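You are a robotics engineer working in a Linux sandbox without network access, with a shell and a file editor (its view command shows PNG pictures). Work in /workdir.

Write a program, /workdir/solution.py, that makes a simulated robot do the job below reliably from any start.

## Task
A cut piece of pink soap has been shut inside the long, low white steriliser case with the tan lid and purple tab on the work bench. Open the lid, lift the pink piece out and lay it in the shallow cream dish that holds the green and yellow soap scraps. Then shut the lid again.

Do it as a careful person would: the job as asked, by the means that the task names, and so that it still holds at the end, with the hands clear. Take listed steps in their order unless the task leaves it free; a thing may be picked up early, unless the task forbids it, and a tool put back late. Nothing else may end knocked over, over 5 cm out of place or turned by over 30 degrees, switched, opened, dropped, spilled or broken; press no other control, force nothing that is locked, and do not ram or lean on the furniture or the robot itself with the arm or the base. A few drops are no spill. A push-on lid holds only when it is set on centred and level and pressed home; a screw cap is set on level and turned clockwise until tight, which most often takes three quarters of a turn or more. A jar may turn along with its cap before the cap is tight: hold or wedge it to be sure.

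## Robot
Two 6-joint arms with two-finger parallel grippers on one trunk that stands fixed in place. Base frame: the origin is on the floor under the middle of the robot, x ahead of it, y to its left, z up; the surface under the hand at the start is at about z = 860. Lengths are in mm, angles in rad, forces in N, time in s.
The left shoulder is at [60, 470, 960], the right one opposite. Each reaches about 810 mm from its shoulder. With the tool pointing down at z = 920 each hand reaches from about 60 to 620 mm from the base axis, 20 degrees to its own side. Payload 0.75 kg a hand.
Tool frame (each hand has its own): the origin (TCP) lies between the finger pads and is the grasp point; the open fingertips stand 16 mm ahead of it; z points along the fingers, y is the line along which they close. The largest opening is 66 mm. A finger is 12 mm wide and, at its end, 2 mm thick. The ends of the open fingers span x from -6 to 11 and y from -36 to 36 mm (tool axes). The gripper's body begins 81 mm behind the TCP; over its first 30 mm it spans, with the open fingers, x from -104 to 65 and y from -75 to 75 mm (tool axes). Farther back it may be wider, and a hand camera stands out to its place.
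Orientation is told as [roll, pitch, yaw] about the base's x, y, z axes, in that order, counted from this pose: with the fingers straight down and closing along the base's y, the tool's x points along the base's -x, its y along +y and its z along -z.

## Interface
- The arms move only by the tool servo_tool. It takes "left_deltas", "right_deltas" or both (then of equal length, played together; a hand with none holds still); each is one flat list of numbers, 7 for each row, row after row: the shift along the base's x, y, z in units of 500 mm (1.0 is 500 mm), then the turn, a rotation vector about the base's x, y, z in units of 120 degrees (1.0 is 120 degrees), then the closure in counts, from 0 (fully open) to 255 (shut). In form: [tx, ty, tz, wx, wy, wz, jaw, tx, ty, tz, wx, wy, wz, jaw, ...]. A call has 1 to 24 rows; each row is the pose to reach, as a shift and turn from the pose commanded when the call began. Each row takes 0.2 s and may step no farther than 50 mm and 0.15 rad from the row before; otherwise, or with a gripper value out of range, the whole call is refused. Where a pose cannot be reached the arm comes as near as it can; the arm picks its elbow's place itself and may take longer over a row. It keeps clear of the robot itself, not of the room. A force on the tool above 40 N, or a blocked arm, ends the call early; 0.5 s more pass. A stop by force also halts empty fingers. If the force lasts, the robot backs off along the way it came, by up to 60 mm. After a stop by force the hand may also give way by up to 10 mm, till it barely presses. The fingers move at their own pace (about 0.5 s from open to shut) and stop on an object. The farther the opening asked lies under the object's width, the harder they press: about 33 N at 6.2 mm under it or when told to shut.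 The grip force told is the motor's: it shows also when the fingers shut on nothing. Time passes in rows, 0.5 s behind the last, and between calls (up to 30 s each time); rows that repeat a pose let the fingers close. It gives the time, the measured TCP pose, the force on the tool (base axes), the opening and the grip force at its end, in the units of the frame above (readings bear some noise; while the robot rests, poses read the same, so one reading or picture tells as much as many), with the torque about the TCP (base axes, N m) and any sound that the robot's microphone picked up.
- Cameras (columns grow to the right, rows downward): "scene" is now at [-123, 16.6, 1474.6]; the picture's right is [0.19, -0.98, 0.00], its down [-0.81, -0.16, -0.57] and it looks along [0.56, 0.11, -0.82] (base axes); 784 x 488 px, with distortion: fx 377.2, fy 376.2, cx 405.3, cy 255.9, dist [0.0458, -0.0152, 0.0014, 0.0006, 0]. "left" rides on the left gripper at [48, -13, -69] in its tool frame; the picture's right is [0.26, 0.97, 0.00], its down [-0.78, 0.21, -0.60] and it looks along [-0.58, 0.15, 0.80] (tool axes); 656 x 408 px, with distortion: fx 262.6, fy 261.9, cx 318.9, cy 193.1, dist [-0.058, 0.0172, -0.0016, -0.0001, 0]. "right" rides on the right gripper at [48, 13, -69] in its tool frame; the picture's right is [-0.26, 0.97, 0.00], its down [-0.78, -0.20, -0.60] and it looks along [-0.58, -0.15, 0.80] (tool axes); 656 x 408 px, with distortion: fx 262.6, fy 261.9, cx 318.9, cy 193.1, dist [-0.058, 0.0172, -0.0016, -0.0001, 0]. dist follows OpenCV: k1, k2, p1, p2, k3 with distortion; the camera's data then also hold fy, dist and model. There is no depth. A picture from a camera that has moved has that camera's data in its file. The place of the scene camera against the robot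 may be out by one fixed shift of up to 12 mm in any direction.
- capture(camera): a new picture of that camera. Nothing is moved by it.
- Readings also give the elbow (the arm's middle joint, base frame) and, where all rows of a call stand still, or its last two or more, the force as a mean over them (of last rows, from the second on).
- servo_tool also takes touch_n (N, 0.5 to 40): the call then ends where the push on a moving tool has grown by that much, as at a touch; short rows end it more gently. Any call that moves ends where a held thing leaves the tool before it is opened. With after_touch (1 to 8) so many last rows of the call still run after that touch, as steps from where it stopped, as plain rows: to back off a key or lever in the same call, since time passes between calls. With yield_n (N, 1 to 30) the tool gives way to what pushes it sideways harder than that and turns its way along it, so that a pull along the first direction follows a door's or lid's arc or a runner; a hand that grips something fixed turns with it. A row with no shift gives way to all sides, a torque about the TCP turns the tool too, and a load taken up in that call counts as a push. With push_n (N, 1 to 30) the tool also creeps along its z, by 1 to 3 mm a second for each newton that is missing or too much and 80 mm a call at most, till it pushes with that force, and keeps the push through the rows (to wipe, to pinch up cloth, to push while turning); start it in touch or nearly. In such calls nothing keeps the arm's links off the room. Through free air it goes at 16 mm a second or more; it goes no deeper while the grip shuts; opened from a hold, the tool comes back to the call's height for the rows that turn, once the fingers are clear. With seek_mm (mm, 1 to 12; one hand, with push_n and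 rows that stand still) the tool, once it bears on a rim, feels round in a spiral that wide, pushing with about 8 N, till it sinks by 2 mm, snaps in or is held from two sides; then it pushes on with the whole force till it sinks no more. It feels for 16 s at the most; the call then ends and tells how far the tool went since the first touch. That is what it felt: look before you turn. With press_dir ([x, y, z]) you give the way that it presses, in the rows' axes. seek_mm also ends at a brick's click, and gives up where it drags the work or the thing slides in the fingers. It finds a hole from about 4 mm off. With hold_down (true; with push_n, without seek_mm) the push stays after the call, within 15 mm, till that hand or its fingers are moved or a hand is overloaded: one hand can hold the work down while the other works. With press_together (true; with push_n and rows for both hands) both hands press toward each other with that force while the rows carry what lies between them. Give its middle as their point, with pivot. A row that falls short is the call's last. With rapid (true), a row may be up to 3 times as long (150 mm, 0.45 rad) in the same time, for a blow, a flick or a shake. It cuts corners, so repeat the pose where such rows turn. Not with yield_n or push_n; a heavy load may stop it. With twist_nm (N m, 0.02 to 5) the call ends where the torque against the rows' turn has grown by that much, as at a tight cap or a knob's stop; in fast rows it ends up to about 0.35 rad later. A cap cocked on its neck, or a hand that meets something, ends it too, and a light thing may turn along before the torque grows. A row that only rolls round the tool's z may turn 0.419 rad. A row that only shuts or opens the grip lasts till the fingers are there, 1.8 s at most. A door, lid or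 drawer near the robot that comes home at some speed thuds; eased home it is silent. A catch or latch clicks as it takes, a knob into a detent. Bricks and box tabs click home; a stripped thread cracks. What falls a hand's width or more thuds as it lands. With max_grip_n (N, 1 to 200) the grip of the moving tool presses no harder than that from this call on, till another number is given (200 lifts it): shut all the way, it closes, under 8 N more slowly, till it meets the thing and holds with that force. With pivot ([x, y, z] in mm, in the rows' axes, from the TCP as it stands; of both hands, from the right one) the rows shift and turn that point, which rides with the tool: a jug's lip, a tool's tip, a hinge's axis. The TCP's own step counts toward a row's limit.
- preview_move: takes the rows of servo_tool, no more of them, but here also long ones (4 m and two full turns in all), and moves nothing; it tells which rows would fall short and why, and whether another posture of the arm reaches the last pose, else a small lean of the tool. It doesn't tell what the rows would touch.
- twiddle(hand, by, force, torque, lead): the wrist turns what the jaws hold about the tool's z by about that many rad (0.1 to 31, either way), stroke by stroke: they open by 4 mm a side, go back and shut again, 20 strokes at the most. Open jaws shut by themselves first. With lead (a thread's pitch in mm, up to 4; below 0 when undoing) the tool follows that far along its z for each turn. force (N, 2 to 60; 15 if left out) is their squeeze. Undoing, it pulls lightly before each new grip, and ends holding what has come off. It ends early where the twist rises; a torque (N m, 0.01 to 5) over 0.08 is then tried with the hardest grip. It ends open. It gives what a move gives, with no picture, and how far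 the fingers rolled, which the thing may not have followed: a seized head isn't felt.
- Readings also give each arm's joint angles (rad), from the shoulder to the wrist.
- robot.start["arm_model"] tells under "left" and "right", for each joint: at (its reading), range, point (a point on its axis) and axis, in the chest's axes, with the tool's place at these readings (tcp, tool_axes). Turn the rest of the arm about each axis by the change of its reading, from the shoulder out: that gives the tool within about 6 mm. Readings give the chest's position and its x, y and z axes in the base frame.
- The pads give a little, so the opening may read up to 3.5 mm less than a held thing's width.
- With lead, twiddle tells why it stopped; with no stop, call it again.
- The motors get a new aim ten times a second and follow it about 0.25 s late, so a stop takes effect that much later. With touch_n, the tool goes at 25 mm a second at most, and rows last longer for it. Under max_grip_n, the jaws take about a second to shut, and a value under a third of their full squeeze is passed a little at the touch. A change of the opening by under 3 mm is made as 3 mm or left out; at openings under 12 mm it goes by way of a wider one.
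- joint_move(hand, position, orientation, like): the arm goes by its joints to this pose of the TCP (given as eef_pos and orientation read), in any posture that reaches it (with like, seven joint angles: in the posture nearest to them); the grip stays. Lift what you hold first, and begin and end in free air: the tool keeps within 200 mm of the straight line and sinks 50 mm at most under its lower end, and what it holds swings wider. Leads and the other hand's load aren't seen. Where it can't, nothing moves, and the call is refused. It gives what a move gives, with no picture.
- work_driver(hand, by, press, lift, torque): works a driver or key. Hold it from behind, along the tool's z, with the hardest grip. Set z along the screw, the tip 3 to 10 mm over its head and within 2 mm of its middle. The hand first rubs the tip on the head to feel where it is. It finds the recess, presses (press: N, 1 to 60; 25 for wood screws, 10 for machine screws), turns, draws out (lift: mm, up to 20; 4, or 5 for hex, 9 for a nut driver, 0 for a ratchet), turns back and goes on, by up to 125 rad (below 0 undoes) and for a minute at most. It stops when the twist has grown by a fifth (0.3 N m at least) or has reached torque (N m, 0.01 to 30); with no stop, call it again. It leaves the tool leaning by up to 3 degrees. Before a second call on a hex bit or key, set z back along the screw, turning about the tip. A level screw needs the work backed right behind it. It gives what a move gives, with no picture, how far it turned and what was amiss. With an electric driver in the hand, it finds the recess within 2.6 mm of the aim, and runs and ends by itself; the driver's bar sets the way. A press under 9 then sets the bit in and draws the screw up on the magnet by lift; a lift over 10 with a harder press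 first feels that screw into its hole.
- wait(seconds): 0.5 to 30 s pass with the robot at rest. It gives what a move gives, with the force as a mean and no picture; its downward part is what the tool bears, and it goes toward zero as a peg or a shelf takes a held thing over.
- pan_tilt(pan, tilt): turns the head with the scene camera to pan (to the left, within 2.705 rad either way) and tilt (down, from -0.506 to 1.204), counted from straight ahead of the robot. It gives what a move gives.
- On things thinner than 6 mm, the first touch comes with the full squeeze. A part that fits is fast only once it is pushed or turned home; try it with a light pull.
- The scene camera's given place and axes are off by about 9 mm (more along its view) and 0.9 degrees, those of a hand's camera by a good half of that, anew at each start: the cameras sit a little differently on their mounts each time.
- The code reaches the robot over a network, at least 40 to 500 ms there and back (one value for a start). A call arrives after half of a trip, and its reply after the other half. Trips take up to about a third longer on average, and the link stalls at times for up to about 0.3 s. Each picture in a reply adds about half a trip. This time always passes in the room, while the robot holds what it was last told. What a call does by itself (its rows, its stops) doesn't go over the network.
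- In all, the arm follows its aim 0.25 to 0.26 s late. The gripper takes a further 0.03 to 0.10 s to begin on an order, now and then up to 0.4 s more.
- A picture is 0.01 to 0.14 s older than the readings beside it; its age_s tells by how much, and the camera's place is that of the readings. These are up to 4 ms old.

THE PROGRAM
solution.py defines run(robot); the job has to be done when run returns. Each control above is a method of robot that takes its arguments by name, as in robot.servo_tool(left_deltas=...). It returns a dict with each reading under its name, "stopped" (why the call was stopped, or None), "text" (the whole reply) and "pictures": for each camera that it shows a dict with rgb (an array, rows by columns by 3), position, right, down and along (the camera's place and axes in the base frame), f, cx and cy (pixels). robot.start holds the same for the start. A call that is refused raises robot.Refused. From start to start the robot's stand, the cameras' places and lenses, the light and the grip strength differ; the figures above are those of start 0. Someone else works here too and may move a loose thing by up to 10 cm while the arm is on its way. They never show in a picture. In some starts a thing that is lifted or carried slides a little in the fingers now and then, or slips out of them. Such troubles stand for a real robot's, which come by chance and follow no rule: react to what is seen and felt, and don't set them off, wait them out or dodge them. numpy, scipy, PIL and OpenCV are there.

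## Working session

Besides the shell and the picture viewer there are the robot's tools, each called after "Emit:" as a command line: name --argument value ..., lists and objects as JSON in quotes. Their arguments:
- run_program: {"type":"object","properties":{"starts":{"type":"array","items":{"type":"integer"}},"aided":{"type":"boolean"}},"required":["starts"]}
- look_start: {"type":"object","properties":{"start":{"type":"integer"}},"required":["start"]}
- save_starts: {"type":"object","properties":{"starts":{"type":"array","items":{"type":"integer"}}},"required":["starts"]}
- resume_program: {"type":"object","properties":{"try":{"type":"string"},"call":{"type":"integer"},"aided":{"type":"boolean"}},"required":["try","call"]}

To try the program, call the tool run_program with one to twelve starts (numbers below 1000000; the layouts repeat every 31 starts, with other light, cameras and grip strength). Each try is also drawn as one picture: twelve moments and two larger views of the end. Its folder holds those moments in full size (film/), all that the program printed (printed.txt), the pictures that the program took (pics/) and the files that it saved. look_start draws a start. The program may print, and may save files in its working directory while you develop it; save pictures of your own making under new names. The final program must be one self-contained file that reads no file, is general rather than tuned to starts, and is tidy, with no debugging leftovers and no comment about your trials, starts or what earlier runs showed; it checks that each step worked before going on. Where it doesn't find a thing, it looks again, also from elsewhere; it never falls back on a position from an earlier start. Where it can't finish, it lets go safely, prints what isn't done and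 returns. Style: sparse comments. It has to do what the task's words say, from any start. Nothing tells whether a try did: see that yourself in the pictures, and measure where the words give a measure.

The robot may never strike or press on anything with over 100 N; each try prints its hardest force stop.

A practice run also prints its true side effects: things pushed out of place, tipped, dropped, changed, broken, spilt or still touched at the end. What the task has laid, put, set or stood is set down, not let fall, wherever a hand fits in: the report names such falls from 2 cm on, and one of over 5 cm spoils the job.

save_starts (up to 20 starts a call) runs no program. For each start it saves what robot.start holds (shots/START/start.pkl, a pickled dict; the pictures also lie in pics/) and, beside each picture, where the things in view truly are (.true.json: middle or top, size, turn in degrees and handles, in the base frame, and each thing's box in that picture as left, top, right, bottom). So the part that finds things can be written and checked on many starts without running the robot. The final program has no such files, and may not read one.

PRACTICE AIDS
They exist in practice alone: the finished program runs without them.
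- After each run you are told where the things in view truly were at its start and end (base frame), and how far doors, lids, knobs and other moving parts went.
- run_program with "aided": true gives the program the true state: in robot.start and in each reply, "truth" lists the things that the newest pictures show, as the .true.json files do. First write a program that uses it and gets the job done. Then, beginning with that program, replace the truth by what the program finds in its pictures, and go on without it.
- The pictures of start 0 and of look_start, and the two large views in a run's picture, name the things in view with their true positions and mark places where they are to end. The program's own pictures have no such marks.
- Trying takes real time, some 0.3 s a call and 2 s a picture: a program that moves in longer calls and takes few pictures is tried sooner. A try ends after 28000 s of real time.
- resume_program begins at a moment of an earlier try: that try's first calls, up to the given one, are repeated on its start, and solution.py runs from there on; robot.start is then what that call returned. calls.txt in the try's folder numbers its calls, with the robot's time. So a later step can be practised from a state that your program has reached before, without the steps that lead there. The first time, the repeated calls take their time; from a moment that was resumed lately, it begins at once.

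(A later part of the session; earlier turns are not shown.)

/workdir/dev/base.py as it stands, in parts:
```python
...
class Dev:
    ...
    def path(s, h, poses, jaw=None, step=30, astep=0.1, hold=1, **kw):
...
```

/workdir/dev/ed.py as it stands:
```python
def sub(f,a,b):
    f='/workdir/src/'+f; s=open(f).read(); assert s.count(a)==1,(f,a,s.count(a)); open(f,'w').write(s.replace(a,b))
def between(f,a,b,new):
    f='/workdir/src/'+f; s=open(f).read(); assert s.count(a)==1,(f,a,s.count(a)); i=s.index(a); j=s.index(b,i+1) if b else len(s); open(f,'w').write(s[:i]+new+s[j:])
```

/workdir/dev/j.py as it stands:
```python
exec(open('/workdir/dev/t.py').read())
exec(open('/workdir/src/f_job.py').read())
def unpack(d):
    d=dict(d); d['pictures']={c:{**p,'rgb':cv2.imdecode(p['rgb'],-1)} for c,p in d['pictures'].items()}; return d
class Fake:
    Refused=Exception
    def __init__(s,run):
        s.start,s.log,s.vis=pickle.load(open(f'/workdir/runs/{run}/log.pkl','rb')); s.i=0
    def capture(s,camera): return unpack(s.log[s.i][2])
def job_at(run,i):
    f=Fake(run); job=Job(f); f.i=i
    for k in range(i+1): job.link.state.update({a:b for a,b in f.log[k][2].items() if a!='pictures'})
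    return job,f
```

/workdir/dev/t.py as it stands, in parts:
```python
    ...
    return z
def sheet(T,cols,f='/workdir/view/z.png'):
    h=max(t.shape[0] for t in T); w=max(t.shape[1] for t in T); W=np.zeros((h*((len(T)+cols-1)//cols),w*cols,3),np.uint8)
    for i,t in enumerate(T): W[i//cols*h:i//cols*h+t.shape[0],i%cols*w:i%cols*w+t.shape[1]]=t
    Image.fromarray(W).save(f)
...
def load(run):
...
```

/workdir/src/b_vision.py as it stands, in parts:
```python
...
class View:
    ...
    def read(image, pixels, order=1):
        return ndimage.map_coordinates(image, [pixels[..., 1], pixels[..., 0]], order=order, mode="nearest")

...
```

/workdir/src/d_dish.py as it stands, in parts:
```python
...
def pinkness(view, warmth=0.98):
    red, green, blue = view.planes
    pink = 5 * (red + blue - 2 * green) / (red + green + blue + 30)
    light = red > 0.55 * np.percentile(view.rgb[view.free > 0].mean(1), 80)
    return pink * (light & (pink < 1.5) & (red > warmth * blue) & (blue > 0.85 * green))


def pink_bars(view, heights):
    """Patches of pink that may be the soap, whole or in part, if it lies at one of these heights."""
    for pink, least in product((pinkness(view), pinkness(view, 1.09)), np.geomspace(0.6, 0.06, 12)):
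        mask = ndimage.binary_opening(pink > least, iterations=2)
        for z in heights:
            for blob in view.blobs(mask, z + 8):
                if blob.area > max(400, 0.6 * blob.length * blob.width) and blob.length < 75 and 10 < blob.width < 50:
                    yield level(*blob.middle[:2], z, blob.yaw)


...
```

```bash
cd /workdir && sed -n 1,430p src/f_job.py
```

```text
# ---------------------------------------------------------------- the job

BODY = np.r_[lattice(np.linspace(-30, 65, 8), np.linspace(-75, 75, 9), (-81, -96, -111)),
             lattice(np.linspace(-104, -40, 6), (-28, 0, 28), (-81, -96, -111)),
             lattice((33, 48, 63), (-28, 0, 28), (-58, -70))]
TAB_SPOT = np.array([-37.0, 0.0, 23.0])  # where the tab is pinched, in the lid's frame
TAB_PAD = np.array([0.0, 0.0, 11.5])  # the same point in the tool frame
EDGE_SPOT = np.array([-37.0, 80.0, 6.0])  # where the raised lid's edge is taken between the fingers
FINGER_END = np.array([3.7, 0.0, 15.3])
TAB_TILT = 35.0
MOST_BEND = 112.0  # lid angle plus hand tilt at which the fingers still clear the lid's edge
RELEASE = 9.0


def fingers(gap):
    blades = [finger(side, gap + 3, back, 0.42) for side in (-1, 1) for back in range(6, 73, 6)]
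    knuckles = [(x, side * (gap / 2 + 3 - 0.82 * z), z) for side in (-1, 1) for x in (-6, 18) for z in range(-12, -50, -6)]
    return np.concatenate([*blades, knuckles])


def hand(gap):
    return np.r_[BODY, fingers(gap)]


def tab_grasp(case, tilt=None, spot=TAB_SPOT, pad=TAB_PAD):
    axes = reaching(case.pose.yaw, min(TAB_TILT, MOST_BEND - case.lid) if tilt is None else tilt)
    return Pose(case.lid_pose.out(spot) - axes @ pad, axes)


def off_tab(grasp, distance):
    return grasp @ Pose(np.array([0.15 * distance, 0, -distance]), about("y", distance / 7))


def edge_grasp(case, side, lean):
    """The fingers astride the raised lid's edge, near its end; the wrist leans out toward the shoulder."""
    return Pose(case.lid_pose.out(EDGE_SPOT * [1, side, 1]), reaching(case.pose.yaw + 90 * side, -lean))


def raised(grasp, height):
    """The fingertips straight above a grasp, with the hand leaning back from the open lid."""
    axes = grasp.R @ about("y", min(height / 5, 10))
    return Pose(grasp.out(FINGER_END) + [0, 0, height] - axes @ FINGER_END, axes)


class Job:
    def __init__(self, robot):
        self.link = Link(robot)
        self.arms = [Arm(self.link, side) for side in HANDS]
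        self.case = self.dish = self.soap = None
        self.corners = BAR  # of the soap as it lies, over its level footprint
        self.held = None  # the soap's pose in the tool frame while it is carried
        self.stuck = False  # the last try at picking the soap up came to nothing
        self.active = None
        self.setbacks = 0  # in the present step
        self.scene_shift = np.zeros(3)

    # ---- moving among the things

    def room(self, points):
        """Each point's distance from the case, its lid, the dish's rim and the scraps."""
        distances = [np.full(points.shape[:-1], 100.0)]
        if self.case:
            local, lid = self.case.pose.into(points), self.case.lid_pose.into(points)
            distances += [np.maximum(box_distance(local, [0, 0, -37], [*CASE_HALF, 37]),
                                     -box_distance(local[..., :2], WELL_MIDDLE[:2], WELL_HALF)),
                          box_distance(local, BUTTON, [10, 10, 0]),
                          box_distance(lid, [16, 0, 9.5], [58, 113.5, 9]),
                          box_distance(lid, [-37, 0, 19], [5, 20, 10])]
        if self.dish:
            local = self.dish.pose.into(points)
            distances.append(np.maximum(box_distance(local, [0, 0, 0], [*DISH_HALF, DISH_RIM]),
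                                        -box_distance(local[..., :2], 0, DISH_HALF - 4)))
            distances += [box_distance(scrap.into(local), [0, 0, SOAP_HALF[2]], SOAP_HALF)
                          for scrap in self.dish.scraps.values()]
        return np.min(distances, 0)

    def in_well(self, point):
        return self.case.lid > 30 and box_distance(self.case.pose.into(point)[:2], WELL_MIDDLE[:2], WELL_HALF) < 0

    def support(self, point):
        """The height of what lies under this point."""
        if self.in_well(point):
            return self.case.pose.p[2] + WELL_MIDDLE[2]
        if box_distance(self.case.pose.into(point)[:2], 0, CASE_HALF) < 0:
            return self.case.pose.p[2]
        return self.dish.pose.p[2] + DISH_FLOOR if self.dish.holds(point) else BENCH

    def nearest(self, point):
        return min(self.arms, key=lambda arm: np.linalg.norm(arm.shoulder - point))

    def travel(self, arm, goal, pace=35.0, within=np.inf):
        """Go to the goal by the lowest way that is clear."""
        shape = hand(arm.gap)
        if self.held:
            shape = np.r_[shape, self.held.out(self.corners[::4])]
        ends = [arm.tool, goal]
        need = min(18.0, *(self.room(end.out(shape)).min() - 2 for end in ends))
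        best = (-np.inf, None)
        for height, along_tool in product(BENCH + np.array([0, 55, 115, 130, 160, 230, 280]), (True, False)):
            route = [end.backed((height - end.p[2]) / -end.R[2, 2]) if along_tool
                     else end.shifted([0, 0, height - end.p[2]]) for end in ends if end.p[2] < height] + [goal]
            if all(arm.solve(pose) is not None for pose in route):
                tools = [arm.true(angles) for angles in arm.course(route, 12)]
                sag = min(min(end.p[2] for end in ends) - 5, BENCH + 45) - min(tool.p[2] for tool in tools)
                room = min(self.room(tool.out(shape)).min() for tool in tools) if sag < 0 else -sag
                best = max(best, (room, route), key=lambda option: option[0])
                if room >= need:
                    break
        if best[0] < min(need, 3.0):
            raise Trouble(f"the {arm.side} hand has no clear way to {goal.p.round()}")
        arm.move(*best[1], pace=pace, within=within)

    def park(self, arm):
        self.travel(arm, Pose(np.array([280, arm.sign * 420, BENCH + 260]), reaching(arm.sign * 40, 0)), pace=44)
        if not self.held:
            arm.set_gap(66)

    def use(self, arm):
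        if self.active not in (None, arm):
            self.park(self.active)
        self.active = arm

    def back_off(self):
        """Put down what is still held, open the fingers and draw them back."""
        arm = self.active
        if arm is None:
            return
        if self.held:
            arm.grip(12)
            if arm.gap > 6:
                self.put_down(arm)
        self.held = None
        arm.set_gap(max(arm.gap + RELEASE, 50) if arm.gap > 20 else 30)
        for distance in (45, 25, 10):
            if arm.solve(arm.tool.backed(distance)) is not None:
                arm.follow(arm.course([arm.tool.backed(distance)], 12))
                break

    def put_down(self, arm):
        soap = arm.tool @ self.held
        pose = arm.tool.shifted([0, 0, self.support(soap.p) + 1 - soap.out(self.corners)[:, 2].min()])
        if arm.solve(pose) is not None:
            arm.follow(arm.course([pose], 10))
        self.soap = arm.tool @ self.held

    def insist(self, what, done, step, tries):
        """Repeat a step until it is seen to have worked; false if it never is."""
        self.setbacks = 0
        for left in range(tries, -1, -1):
            try:
                if done():
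                    return True
                if left:
                    step()
            except Trouble as trouble:
                print(f"While trying to {what}: {trouble}")
                self.setbacks += 1
                self.back_off()
        return False

    # ---- looking

    def scene(self):
        view = self.link.picture("scene")
        view.eye = view.eye.shifted(self.scene_shift)
        return view

    def overviews(self):
        """Pictures of the bench: from the head, turned several ways, then from the hands."""
        self.use(None)
        yield self.scene()
        for pan, tilt in ((0.3, 0.85), (-0.3, 0.85), (0.0, 0.95)):
            self.link.call("pan_tilt", pan=pan, tilt=tilt)
            yield self.scene()
        for arm, x in product(self.arms, (330, 430)):
            self.use(arm)
            self.travel(arm, Pose(np.array([x, arm.sign * 110, BENCH + 260]), reaching(0, 25)))
            yield arm.look()

    def find_things(self):
        case = dish = None
        for view in self.overviews():
            case = case or find_case(copy(view))
            dish = dish or find_dish(view)
            if case and dish:
                break
        if not case or not dish:
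            raise Trouble(f"the {'dish' if case else 'case'} is not to be seen")
        if case.lid is None:
            case.lid = self.case.lid if self.case else 0.0
        self.case, self.dish = case, dish

    def look_from(self, arm, pose):
        """A picture from this pose of the hand, or None if there is no getting there."""
        if arm.solve(pose, 6) is None or self.room(pose.out(hand(66))).min() < 20:
            return None
        self.use(arm)
        if apart(arm.tool, pose) > 15 or turned(arm.tool, pose) > 4.5:
            self.travel(arm, pose)
        if not self.held:
            arm.set_gap(66)
        return self.look_past_soap(arm)

    def look_past_soap(self, arm):
        view = arm.look()
        if self.held and self.corners is BAR:
            self.held = track_held(view, self.held) or self.held
            view.hide((arm.tool @ self.held).out(BAR))
        return view

    def sight(self, arm, thing, station):
        """The picture from a station (offset and tilt) by a thing, and the thing as it shows there."""
        *offset, tilt = station
        view = self.look_from(arm, Pose(thing.pose.p + about("z", thing.heading) @ offset, reaching(thing.heading, tilt)))
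        return view, view and thing.find(view)

    def calibrate(self, arm, thing):
        sightings = []
        for station in thing.STATIONS:
            view, found = self.sight(arm, thing, station)
            if found:
                thing.pose = found.pose
                sightings.append((arm.angles, arm.mount @ view.eye.inverse() @ found.pose @ level(*thing.LANDMARK, 0)))
        if len(sightings) >= 3:
            arm.calibrate(sightings, thing.HEIGHT)

    def survey(self):
        """Look down on the case with the hand that works it, and give that picture."""
        for station in ((35, 0, 165, 35), (35, 0, 165, 35), (0, 0, 165, 35), (0, 0, 165, 45), (-40, 0, 165, 45)):
            arm, before = self.nearest(self.case.pose.p), self.case.pose
            fresh = not any(other.calibrated for other in self.arms)
            if not arm.calibrated:
                self.calibrate(arm, self.case)
            view, case = self.sight(arm, self.case, station) if arm.calibrated else (None, None)
            if case and fresh and apart(case.pose, before) < 35:
                self.scene_shift = case.pose.p - before.p
                self.dish.pose = self.dish.pose.shifted(self.scene_shift)
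            if case and case.lid is not None:
                near, self.case = apart(case.pose, self.case.pose) < 40, Case(case.pose, case.lid if case.lid > 6 else 0.0)
                if near:
                    return view
            else:
                self.find_things()
        raise Trouble("the hand's camera does not show the case")

    def hover(self, arm, point):
        """A picture of this place from above, or None if it is out of reach."""
        for height, heading, tilt in product((140, 200, 250), (0, 45, -45), (10, 25, 40)):
            view = self.look_from(arm, Pose(np.r_[point[:2], BENCH + height], reaching(heading, tilt)))
            if view:
                return view
        return None

    def inspect_dish(self, arm):
        for station in ((-20, -30, 150, 10), (-60, -60, 140, 30), (-60, 0, 200, 25)):
            if not arm.calibrated:
                self.calibrate(arm, self.dish)
            _, dish = self.sight(arm, self.dish, station)
            if dish:
                self.dish = dish
                return
            dish = find_dish(self.scene())
            if dish:
                self.dish = dish
            elif not self.held:
                self.find_things()
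        raise Trouble("the hand's camera does not show the dish")

    def soaps(self, view, near, radius):
        """Pink patches around a place, each once, at the height of what they would lie on."""
        deck, found = self.case.pose.p[2], []
        for bar in pink_bars(view, (deck, deck + WELL_MIDDLE[2], self.dish.pose.p[2] + DISH_FLOOR, BENCH)):
            fresh = all(apart(bar, other) > 5 for other in found)
            if fresh and self.support(bar.p) == bar.p[2] and apart(bar, near) < radius:
                found.append(bar)
        return sorted(found, key=lambda bar: apart(bar, near))

    def see_soap(self, view, near):
        def sound(bar, corners, fit):
            rests = abs(bar.p[2] - self.support(bar.p)) < 16
            return fit.share() > 0.7 and fit.matched[0] > 25 and rests and looks_pink(view, bar.out(corners))

        guesses = self.soaps(view, near, 160)
        flat = [fit_bar(view, "pink", bar, 5.0) for bar in guesses + [level(*near.p, near.yaw)]]
        found = [(fit.share(), bar, BAR) for bar, fit in flat if sound(bar, BAR, fit)]
        if all(share < 0.88 for share, *_ in found):
            tumbled = [fit_tumbled(view, bar) for bar in guesses[:3]]
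            found += [(fit.share() - 0.12, bar, corners if corners[:, 2].max() > 17 else BAR)
                      for bar, corners, fit in tumbled if fit.share() > 0.8 and sound(bar, corners, fit)]
        if found:
            _, self.soap, self.corners = max(found, key=lambda option: option[0])
        return bool(found)

    def soap_places(self):
        yield self.soap
        yield from self.soaps(next(self.overviews()), self.soap, 250)[:2]
        yield self.case.pose @ level(*WELL_MIDDLE, 0)
        for shift in ((-70, 0, 0), (0, -90, 0), (0, 90, 0), (70, 0, 0)):
            yield self.soap.shifted(shift)

    def find_soap(self):
        for place in self.soap_places():
            if box_distance(self.case.pose.into(place.p)[:2], 0, CASE_HALF) < 0:
                view = self.survey()
                if self.case.lid < 76:
                    self.open_lid()
                    view = self.survey()
            else:
                arm = self.nearest(self.dish.pose.p)
                if np.linalg.norm((place.p - arm.shoulder)[:2]) > 590:
                    arm = self.nearest(place.p)
                elif not arm.calibrated:
                    self.inspect_dish(arm)
                view = self.hover(arm, place.p)
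            if view and self.see_soap(view, place):
                return view
        raise Trouble("the pink soap is not to be seen")

    # ---- the lid

    def tab_in_reach(self, arm, angle, spare):
        return arm.solve(tab_grasp(Case(self.case.pose, angle)), spare) is not None

    def widest(self, arm):
        return next((angle for angle in range(85, 74, -1) if self.tab_in_reach(arm, angle, 13)), 74)

    def nudge_lid(self, arm, *goals):
        """Lead the raised lid by its edge, which lies nearer than the tab, to the first goal in reach, if any."""
        for goal, lean in product(goals, (15, 25, 35, 45)):
            angles = np.linspace(self.case.lid, goal + np.sign(goal - self.case.lid), 6)
            poses = [edge_grasp(Case(self.case.pose, angle), arm.sign, lean) for angle in angles]
            before, after = poses[0].backed(40), poses[-1].backed(40)
            if all(arm.solve(pose, 10) is not None for pose in (before, *poses, after)):
                self.travel(arm, before, within=4)
                arm.set_gap(54)
                arm.move(poses[0], pace=11, within=4)
                arm.set_gap(22)
                arm.move(*poses[1:], pace=9)
                self.case.lid = goal
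                arm.set_gap(54)
                arm.move(after, pace=11)
                return True
        return False

    def take_tab(self, arm):
        for _ in range(3):
            self.travel(arm, off_tab(tab_grasp(self.case), 30), pace=25, within=5)
            before, case = tab_grasp(self.case), track_tab(arm.look(), self.case)
            if not case:
                raise Trouble("the tab is not where it was")
            self.case = Case(case.pose, case.lid if case.lid > 6 else 0.0)
            if apart(before, tab_grasp(self.case)) < 8:
                break
        grasp = tab_grasp(self.case)
        arm.move(off_tab(grasp, 12), grasp, pace=11, within=2.5)
        arm.grip(12)
        if abs(arm.gap - TAB_WIDTH) > 6:
            raise Trouble("the fingers missed the tab")

    def swing_lid(self, arm, goal):
        self.take_tab(arm)
        behind_pads = arm.gap < TAB_WIDTH - 1.5
        pivot = self.case.lid_pose.out(TAB_SPOT) if behind_pads else arm.tool.out(TAB_PAD)
        spot, pad, start = self.case.lid_pose.into(pivot), arm.tool.into(pivot), self.case.lid
        tilts = np.minimum(TAB_TILT, MOST_BEND - np.array([start, goal]))
        shares = [(0, 0.25, 4), (0.25, 0.55, 4), (0.55, 0.88, 4), (0.88, 1, 2 if goal > start else 0.7)]
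        for first, last, step in shares:
            poses = [tab_grasp(Case(self.case.pose, start + share * (goal - start)), np.interp(share, (0, 1), tilts), spot, pad)
                     for share in np.linspace(first, last, 2 + int((last - first) * abs(goal - start) / step))[1:]]
            arm.move(*poses, pace=14)
        self.case.lid = max(goal, 0.0)
        arm.set_gap(66)
        arm.move(off_tab(poses[-1], 30), pace=10)

    def lid_is(self, least, most):
        self.survey()
        return least <= self.case.lid <= most

    def raise_lid(self):
        arm = self.active
        if self.case.lid > 68 and self.nudge_lid(arm, 84, 80):
            return
        if not self.tab_in_reach(arm, 74, 0):
            raise Trouble("the raised tab would be out of reach")
        self.swing_lid(arm, self.widest(arm))

    def lower_lid(self):
        arm = self.active
        handy = max(self.widest(arm) - 2, 77)
        awkward = self.case.lid > handy + 2 and not self.tab_in_reach(arm, self.case.lid, 2 + 5 * self.setbacks)
        if not (awkward and self.nudge_lid(arm, handy)):
            self.swing_lid(arm, -1.5)

    def open_lid(self):
        return self.insist("open the lid", lambda: self.lid_is(76, 120), self.raise_lid, 5)

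    def shut_lid(self):
        return self.insist("shut the lid", lambda: self.lid_is(0, 0), self.lower_lid, 6)

    # ---- the soap

    def soap_grasps(self):
        """Ways to take the soap: a cost, the tool's pose and the width that the fingers come down over."""
        size = np.ptp(self.corners, axis=0)
        for turn, skew, tilt in product((0, 180, 90, 270), (0, -12, 12, -25, 25, -40, 40), (6, 10, 14, 20, 28, 0, -8)):
            length, width = size[[1, 0] if turn % 180 else [0, 1]]
            slant, heading = np.tan(np.radians(abs(skew))), self.soap.yaw + turn + skew
            axes, span = reaching(heading, tilt), width * np.hypot(1, slant) + 14 * slant
            for along in range(-16, 17, 2):
                if abs(along) + slant * width / 2 <= max(length / 2 - 7, 0) and span < 56:
                    height = max(1.5, size[2] / 2 - 6) + abs(tilt) / 11
                    end = (self.soap @ level(0, 0, 0, turn)).out([along, 0, height])
                    cost = abs(tilt - 10) / 6 + abs(along) / 5 + abs(skew) / 2 + abs(wrap(heading)) / 45
                    yield cost + 6 * (width > 40), Pose(end - axes @ FINGER_END, axes), span

    def soap_grasp(self, arm):
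        """The grasp that leaves the hand most room, and its width."""
        best = (-np.inf, None)
        for cost, grasp, width in sorted(self.soap_grasps(), key=lambda option: option[0]):
            if 33 - cost < best[0]:
                break
            body, tips = (self.room(grasp.out(shape)).min() for shape in (BODY, fingers(width + 16)))
            worth = 2 * min(tips, 9) + 0.25 * min(tips, 16) + 1.5 * min(body, 4) + 0.25 * min(body, 20) - cost
            if min(body, tips) > -1 and worth > best[0]:
                if all(arm.solve(pose, 5) is not None for pose in (grasp, raised(grasp, 50))):
                    best = (worth, (grasp, width))
        if not best[1]:
            raise Trouble(f"the {arm.side} hand has no room to take the soap")
```

```bash
cd /workdir && sed -n 431,900p src/f_job.py; cat dev/build.sh dev/drop.sh dev/x5.py
```

```text
        return best[1]

    def take_soap(self, arm):
        """Pick the soap up; true if it lies flat and square between the fingers."""
        grasp, width = self.soap_grasp(arm)
        arm.set_gap(width + 20)
        in_well = self.in_well(self.soap.p)
        for _ in range(3):
            self.travel(arm, raised(grasp, 50), pace=25, within=6)
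            view, before = arm.look(), self.soap
            if not self.see_soap(view, self.soap):
                raise Trouble("the soap is not where it was")
            if in_well and apart(before, self.soap) < 25:
                self.case = track_well(view, Case(self.case.pose.shifted(self.soap.p - before.p), self.case.lid))
            before, (grasp, width) = grasp, self.soap_grasp(arm)
            if apart(before, grasp) < 16 and turned(before, grasp) < 14:
                break
        arm.set_gap(width + 20)
        arm.move(raised(grasp, 35), raised(grasp, 20), raised(grasp, 8), grasp, pace=8, within=2.5)
        arm.grip(12)
        flat = self.corners is BAR
        if not (25 if flat else 6) < arm.gap < width + 5:
            raise Trouble("the fingers missed the soap")
        crosswise = abs(wrap(grasp.yaw - self.soap.yaw, 180)) > (30 if arm.gap > 44 else 60)
        self.held = arm.tool.inverse() @ level(*self.soap.p, arm.tool.yaw + 90 * crosswise)
        self.held.p[1], self.stuck = 0, False
        arm.move(*(raised(arm.tool, height) for height in ((12, 30, 50, 72) if in_well else (12, 25))), pace=9)
        return flat and abs(arm.gap - 2 * SOAP_HALF[0 if crosswise else 1]) < 3

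    def best_spot(self, arm, spots, liking):
        """Of these poses for the soap, the tool pose in reach that leaves most room; or None."""
        shape = np.r_[fingers(arm.gap + RELEASE), self.held.out(self.corners[::4])]
        options = []
        for spot, like in zip(spots, liking):
            tool = spot @ self.held.inverse()
            tips = self.room(tool.out(shape)).min()
            body = self.room(tool.out(BODY)).min() if tips > 0 else 0
            if body > 6:
                options.append((min(tips, 30) + min(body, 20) + like, tool))
        for _, tool in sorted(options, key=lambda option: -option[0]):
            if all(arm.solve(pose, 8) is not None for pose in (tool, tool.shifted([0, 0, 40]), tool.backed(36))):
                return tool
        return None

    def dish_spot(self, arm):
        spots = [self.dish.pose @ level(x, y, DISH_FLOOR, yaw)
                 for x, y, yaw in product(range(-60, 61, 2), (-3, 0, 3), (0, 90, 180, 270))]
        now = (arm.tool @ self.held).yaw
        return self.best_spot(arm, spots, [-abs(wrap(spot.yaw - now)) / 20 for spot in spots])

    def bench_spot(self, arm):
        """A place on the bare bench that the other hand reaches as well."""
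        view, other = self.scene(), self.nearest(self.dish.pose.p)
        xs, ys = np.arange(100, 620, 5.0), np.arange(-400, 400, 5.0)
        points = lattice(xs, ys, [BENCH])
        room = np.minimum(box_distance(self.case.pose.into(points)[:, :2], 0, CASE_HALF),
                          box_distance(self.dish.pose.into(points)[:, :2], 0, DISH_HALF))
        usual = np.median(view.tints(points[(room > 15) & (room < 90)]), 0)
        bare = room > 0
        for depth in (0, 30):  # the second level takes off the bench top's front face
            tints = view.tints(points - [0, 0, depth])
            strength = tints @ usual / (usual @ usual)
            bare &= (strength > 0.6) & (tints @ usual > 0.97 * np.linalg.norm(tints, axis=1) * np.linalg.norm(usual))
        free = 5 * ndimage.distance_transform_edt(np.pad(bare.reshape(len(xs), -1), 1))[1:-1, 1:-1].ravel()
        farthest = np.max([np.linalg.norm((points - a.shoulder)[:, :2], axis=1) for a in (arm, other)], 0)
        liking = np.minimum(free, 65) - np.maximum(farthest - 530, 0) / 2 - np.linalg.norm(points - arm.tool.p, axis=1) / 20
        chosen = [i for i in np.argsort(-liking)[:120] if free[i] > 30 and farthest[i] < 600]
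        standing = self.corners[:, 2].max() > 24  # it is set down aslant then, to sink on to its face
        spots = list(product(chosen, (0, 180, 90, 270), (-38, 38) if standing else (0,)))
        return self.best_spot(arm, [level(*points[i], yaw) @ Pose(np.zeros(3), about("x", lean)) for i, yaw, lean in spots],
                              [liking[i] - 8 * (yaw > 0) for i, yaw, _ in spots])

    def release(self, arm, pose):
        lowest = (pose @ self.held).out(self.corners)[:, 2].min()
        pose = pose.shifted([0, 0, (pose @ self.held).p[2] - lowest + 0.5])
        arm.move(pose.shifted([0, 0, 18]), pose, pace=7, within=3)
        self.soap, self.held = arm.tool @ self.held, None
        arm.set_gap(arm.gap + RELEASE)
        arm.move(arm.tool.backed(36), pace=9)

    def lay_in_dish(self, arm):
        for _ in range(5):
            before = self.dish_spot(arm)
            if not before:
                raise Trouble("there is no room in the dish within reach")
            self.travel(arm, before.shifted([0, 0, 40]), pace=22, within=3)
            dish = track_dish(self.look_past_soap(arm), self.dish)
            if not dish:
                self.inspect_dish(arm)
                continue
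            self.dish = dish
            spot = self.dish_spot(arm)
            if spot and apart(before, spot) < 10:
                return self.release(arm, spot)
        raise Trouble("the dish does not keep its place")

    def lay_on_bench(self, arm):
        spot = self.bench_spot(arm)
        if not spot:
            raise Trouble("there is no bare place where both hands reach")
        self.travel(arm, spot.shifted([0, 0, 30]), pace=22)
        self.look_past_soap(arm)
        self.release(arm, spot)

    def slide_soap(self, arm, goal):
        """Draw the soap along the floor under the shut fingertips."""
        way, axes = (goal - self.soap.p) * [1, 1, 0], reaching(self.case.heading, 8)
        top = self.soap.out([0, 0, self.corners[:, 2].max() - 6]) + 6 * way / np.linalg.norm(way)
        start = Pose(top - axes @ FINGER_END, axes)
        arm.set_gap(0)
        self.travel(arm, raised(start, 50), pace=25, within=4)
        arm.move(raised(start, 20), start, start.shifted(way), pace=7)
        arm.move(*(raised(start.shifted(way), height) for height in (20, 50, 72)), pace=9)

    def make_room(self, arm):
        """After a mishap in the well, open the lid wider or bring the soap from the wall; true if either was done."""
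        if self.setbacks and self.case.lid < 90 and self.nudge_lid(arm, 100, 94):
            return True
        middle = self.case.pose @ level(*WELL_MIDDLE, 0)
        stuck, self.stuck = self.stuck and apart(self.soap, middle) > 12, False
        if stuck:
            self.slide_soap(arm, middle.p)
        return stuck

    def carry_soap(self):
        """Take the soap to the dish or, if this hand can't lay it there, to a bare place on the bench."""
        arm = self.active
        if self.in_well(self.soap.p) and self.make_room(arm):
            return
        self.stuck = True
        try:
            if self.take_soap(arm) and arm is self.nearest(self.dish.pose.p):
                self.lay_in_dish(arm)
            else:
                self.lay_on_bench(arm)
        finally:
            if self.held:
                self.soap = arm.tool @ self.held

    def soap_is_in_dish(self):
        view = self.find_soap()
        if apart(self.soap, self.dish.pose) > 130:
            return False
        self.dish = track_dish(view, self.dish) or self.dish
        return self.corners is BAR and all(self.dish.holds(corner, 1) for corner in self.soap.out(BAR))

    def move_soap(self):
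        self.soap = self.case.pose @ level(*WELL_MIDDLE, 0)
        return self.insist("lay the pink soap in the dish", self.soap_is_in_dish, self.carry_soap, 14)

    def prepare(self):
        for arm in self.arms:
            self.park(arm)
        self.find_things()


def run(robot):
    job = Job(robot)
    steps = {"open the lid": job.open_lid, "lay the pink soap in the dish": job.move_soap, "shut the lid": job.shut_lid}
    undone = list(steps)
    try:
        job.prepare()
        for name, step in steps.items():
            if step():
                undone.remove(name)
            elif step == job.open_lid:
                break
        job.use(None)
    except Trouble as trouble:
        print(f"Stopping: {trouble}")
    if undone:
        print(f"Not done: {'; '.join(undone)}.")
#!/bin/bash
cd /workdir
cat src/[a-f]_*.py > solution.py
[ "$1" = dev ] && cat dev/wrap.py >> solution.py
[ -n "$2" ] && cat "$2" >> solution.py
python3 -c "import ast;ast.parse(open('solution.py').read())" && wc -l solution.py
#!/bin/bash
cd /workdir; sed "s/SEED/$2/; s/plan = PLAN/plan = $1/" dev/x5.py > /tmp/x5.py; dev/build.sh dev /tmp/x5.py

_plain = _run
def _run(robot):
    import random
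    rnd = random.Random(str(robot.start['pictures']['scene']['f']) + 'SEED')
    jobs = []; init = Job.__init__
    def grab(s, r): init(s, r); jobs.append(s)
    Job.__init__ = grab
    plan = PLAN
    plan = {k: list(v) for k, v in plan.items()}
    follow = Arm.follow
    def fo(s, course):
        job = jobs[0]
        import inspect
        names = [f.function for f in inspect.stack()]
        phase = next((n for n in names if n in ('take_soap', 'lay_on_bench', 'lay_in_dish')), None)
        key = (s.side, phase)
        if job.held and 'release' not in names and plan.get(key) and len(course) > 3:
            lo, hi = plan[key].pop(0); n = max(1, int(rnd.uniform(lo, hi) * len(course)))
            follow(s, course[:n])
            print('DROP', key, (s.tool @ job.held).p)
            s.work_fingers(255 * (1 - (s.gap + 8) / 66), 2); s.work_fingers(255, 2)
            s.link.state['stopped'] = 'the held thing left the tool'
            return False
        return follow(s, course)
    Arm.follow = fo
    _plain(robot)
```

```bash
cd /workdir && python3 - <<'E'
import sys; sys.path.insert(0,'dev')
from ed import *
sub('d_dish.py','max(400, 0.6 * blob.length * blob.width) and blob.length < 75 and 10 < blob.width < 50','max(260, 0.6 * blob.length * blob.width) and blob.length < 75 and 8 < blob.width < 50')
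E
time python3 dev/soapchk.py 021_start21 2>&1 | tail -40; cat dev/soapchk.py; dev/build.sh dev
```

```text
021_start21 2:488,102,877 | 2:485,101,877 | 2:485,100,877 | 3:485,100,880 | 3:483,99,877 | 0:none | 0:none | 0:none | 1:none | 1:463,37,881 T30 | 0:none | 1:none | 0:none | 0:none
exec(open('/workdir/dev/j.py').read())
import os
for run in sorted(os.listdir('runs')):
    if not run.startswith(tuple(sys.argv[1:])): continue
    log,vis,dec=load(run); job,f=job_at(run,0); out=[]
    for name,a,r in vis:
        if name!='see_soap': continue
        view,near,job.case,job.dish=dec(a)
        if len(out)>=14: break
        n=len(job.soaps(view,near,160))
        if job.see_soap(view,near):
            out.append('%d:%d,%d,%d%s'%(n,*job.soap.p,'' if job.corners is BAR else ' T%d'%np.ptp(job.corners[:,2])))
        else: out.append('%d:none'%n)
    print(run,' | '.join(out))
1533 solution.py
real	0m22.797s
user	0m20.780s
sys	0m1.741s
```

```bash
cd /workdir && cat > /tmp/q.py <<'E'
exec(open('/workdir/dev/j.py').read())
run='021_start21'
log,vis,dec=load(run); job,f=job_at(run,0); ims=[]
k=0
for name,a,r in vis:
    if name!='see_soap': continue
    k+=1
    if k in (6,7,8,9,10,11):
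        view,near,job.case,job.dish=dec(a)
        p=pinkness(view)
        ims.append(np.r_[view.rgb.clip(0,255).astype(np.uint8), np.repeat((p.clip(0,.6)*400).astype(np.uint8)[...,None],3,2)])
from PIL import Image
Image.fromarray(np.concatenate([np.concatenate(ims[:3],1)],0)).save('view/z.png')
E
python3 /tmp/q.py; grep "TRUE soap" runs/021_start21/trace.txt | tail -3
```

```text
[45 ]    TRUE soap scrap [478.0, 98.0, 883.0] 86.0 0
[64 ]    TRUE soap scrap [477.0, 97.0, 957.0] 85.0 10
[73 ]    TRUE soap scrap [472.0, 37.0, 902.0] 80.0 90
```

View /workdir/view/z.png

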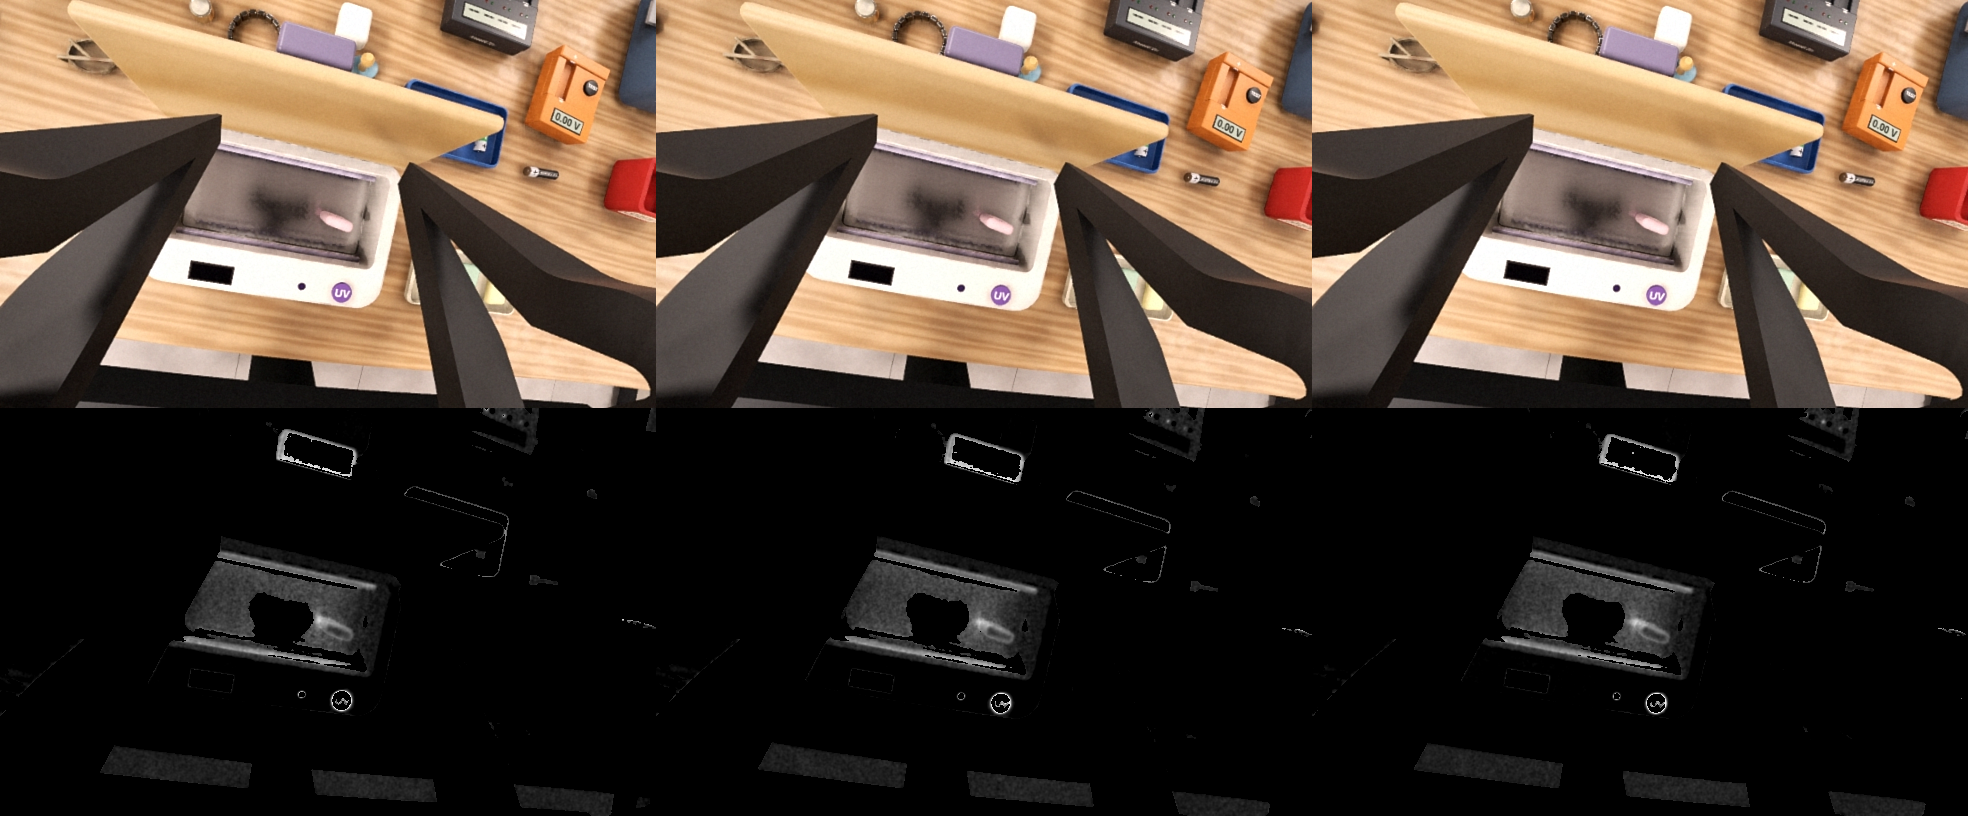

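```bash
cd /workdir && python3 - <<'E'
import sys; sys.path.insert(0,'dev')
from ed import *
sub('d_dish.py','''    for pink, least in product((pinkness(view), pinkness(view, 1.09)), np.geomspace(0.6, 0.06, 12)):
''','''    maps = pinkness(view), pinkness(view, 1.09), pinkness(view) * (view.planes[0] / 255) ** 2
    for pink, least in product(maps, np.geomspace(0.6, 0.06, 12)):
''')
E
time python3 dev/soapchk.py 021 020 2>&1 | tail -40; for r in runs/021* runs/020*; do echo $r; grep "TRUE soap" $r/trace.txt | cut -c20-70 | uniq | head -14 | tr '\n' ';'; echo; done; dev/build.sh dev
```

```text
020_start18 2:434,101,876 | 2:434,100,876 | 1:437,99,876 | 2:437,99,875 | 1:436,98,877 | 2:369,57,933 | 2:368,56,929 | 3:369,56,933 | 1:280,-32,859 | 2:280,-31,859 | 1:361,-103,863
020_start19 4:429,49,874 | 1:429,48,875 | 4:431,47,875 | 3:431,46,875 | 1:430,45,876 | 3:415,41,877 | 3:415,41,876 | 3:415,41,875 | 4:415,41,876 | 2:415,41,876 | 1:416,41,876 | 3:415,41,876 | 3:415,40,876
020_start20 2:481,100,877 | 2:481,100,877 | 1:487,106,878 | 2:487,106,876 | 1:487,105,876 | 1:468,107,875 | 2:467,106,876 | 1:319,-18,858 | 1:320,-18,858 | 1:410,-118,861
020_start21 3:488,102,877 | 2:486,100,877 | 2:489,101,877 | 2:488,101,878 | 1:487,100,877 | 1:513,114,878 T30 | 1:512,114,879 T29 | 3:512,115,878 T30 | 3:512,115,879 T29 | 1:none | 0:none | 1:512,114,878 T29 | 1:515,120,881 T48 | 1:512,114,880 T29
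021_start19 4:429,49,876 | 1:428,49,875 | 4:429,50,875 | 6:429,50,876 | 1:428,49,875 | 3:439,46,878 T31 | 3:439,44,875 T30 | 1:291,7,859 T30 | 1:291,6,858 T30 | 1:282,-138,859 T30 | 1:282,-138,858 T30 | 1:278,-41,860 T31 | 1:277,-41,857 T30 | 1:283,-220,862 T37
021_start21 3:488,102,877 | 2:485,101,877 | 3:485,100,877 | 3:485,100,880 | 3:483,99,877 | 1:479,40,879 T48 | 1:479,40,880 T48 | 1:479,41,880 T48 | 2:none | 2:463,37,881 T30 | 1:479,40,880 T48 | 2:479,39,878 T48 | 1:479,41,878 T48 | 1:479,42,879 T48
021_start22 2:474,98,876 | 1:472,97,876 | 2:474,99,876 | 1:473,99,875 | 1:473,98,876 | 1:335,1,857 | 1:336,1,860 | 1:314,0,858 | 1:314,0,857 | 1:384,-52,858 T30 | 1:384,-52,856 T31 | 1:324,-39,858 T31 | 1:324,-39,856 T30 | 0:none
021_start23 2:476,99,878 | 1:474,98,878 | 2:472,100,878 | 1:473,100,877 | 1:471,99,878 | 2:478,54,877 | 3:477,53,877 | 1:478,53,878 | 2:478,52,877 | 1:478,52,876 | 3:477,51,877 | 1:477,52,876 | 3:477,51,877 | 1:477,51,878
runs/021_start19
crap dish [370.0, -220.0, 867.0] 90.0 0;scrap [430.0, 50.0, 883.0] 90.0 0;scrap [430.0, 51.0, 883.0] 90.0 0;scrap [433.0, 48.0, 961.0] 91.0 11;scrap [439.0, 46.0, 893.0] -151.0 90;scrap [437.0, 47.0, 964.0] 159.0 80;scrap [279.0, 11.0, 907.0] -161.0 88;scrap [281.0, 10.0, 875.0] 0.0 90; scrap [282.0, 11.0, 898.0] 178.0 85; scrap [271.0, -136.0, 902.0] 95.0 88; scrap [274.0, -135.0, 875.0] -89.0 90; scrap [274.0, -134.0, 899.0] -179.0 90; scrap [270.0, -27.0, 904.0] 155.0 90; scrap [268.0, -38.0, 875.0] -56.0 90;
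runs/021_start21
crap dish [420.0, -170.0, 867.0] 90.0 0;scrap [480.0, 100.0, 883.0] 90.0 0;scrap [478.0, 98.0, 883.0] 86.0 0;scrap [477.0, 97.0, 957.0] 85.0 10;scrap [472.0, 37.0, 902.0] 80.0 90;
runs/021_start22
crap dish [420.0, -170.0, 867.0] 90.0 0;scrap [480.0, 100.0, 883.0] 90.0 0;scrap [481.0, 100.0, 883.0] 91.0 0;scrap [480.0, 99.0, 954.0] 91.0 10;scrap [344.0, 2.0, 865.0] 163.0 180;scrap [347.0, 0.0, 892.0] 163.0 175;scrap [314.0, 2.0, 896.0] 92.0 179; scrap [382.0, -51.0, 875.0] 105.0 90; scrap [383.0, -48.0, 900.0] 15.0 90; scrap [323.0, -20.0, 911.0] 13.0 90; scrap [323.0, -38.0, 875.0] 91.0 90; scrap [324.0, -37.0, 899.0] -2.0 90;
runs/021_start23
crap dish [420.0, -170.0, 867.0] 90.0 0;scrap [480.0, 100.0, 883.0] 90.0 0;scrap [477.0, 101.0, 883.0] 91.0 0;scrap [478.0, 100.0, 952.0] 91.0 9;scrap [482.0, 55.0, 883.0] -164.0 0;scrap [483.0, 54.0, 883.0] -163.0 0;scrap [482.0, 53.0, 883.0] -162.0 0; scrap [482.0, 52.0, 883.0] -162.0 0; scrap [482.0, 52.0, 883.0] -161.0 0; scrap [481.0, 50.0, 883.0] -160.0 0; scrap [481.0, 51.0, 883.0] -161.0 0;
runs/020_start18
crap dish [370.0, -170.0, 867.0] 90.0 0;scrap [430.0, 100.0, 883.0] 90.0 0;scrap [433.0, 98.0, 883.0] 90.0 0;scrap [434.0, 96.0, 952.0] 90.0 8;scrap [365.0, 57.0, 939.0] 91.0 0;scrap [365.0, 54.0, 964.0] 91.0 5;scrap [280.0, -34.0, 896.0] 90.0 4;scrap [279.0, -35.0, 865.0] 90.0 0; scrap [360.0, -105.0, 868.0] 90.0 0;
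runs/020_start19
crap dish [370.0, -220.0, 867.0] 90.0 0;scrap [430.0, 50.0, 883.0] 90.0 0;scrap [431.0, 47.0, 883.0] 93.0 0;scrap [433.0, 44.0, 952.0] 93.0 10;scrap [416.0, 41.0, 883.0] 138.0 0;
runs/020_start20
crap dish [420.0, -170.0, 867.0] 90.0 0;scrap [480.0, 100.0, 883.0] 90.0 0;scrap [486.0, 105.0, 883.0] 135.0 0;scrap [476.0, 103.0, 950.0] 123.0 9;scrap [467.0, 105.0, 883.0] 159.0 0;scrap [467.0, 106.0, 951.0] 159.0 9;scrap [334.0, -22.0, 898.0] 78.0 1;scrap [332.0, -20.0, 865.0] 79.0 0; scrap [422.0, -121.0, 868.0] 90.0 0;
runs/020_start21
crap dish [420.0, -170.0, 867.0] 90.0 0;scrap [480.0, 99.0, 883.0] 91.0 0;scrap [481.0, 98.0, 883.0] 131.0 0;scrap [478.0, 98.0, 953.0] 111.0 10;scrap [505.0, 113.0, 894.0] 147.0 112;
1534 solution.py
real	3m34.132s
user	3m21.249s
sys	0m14.364s
```

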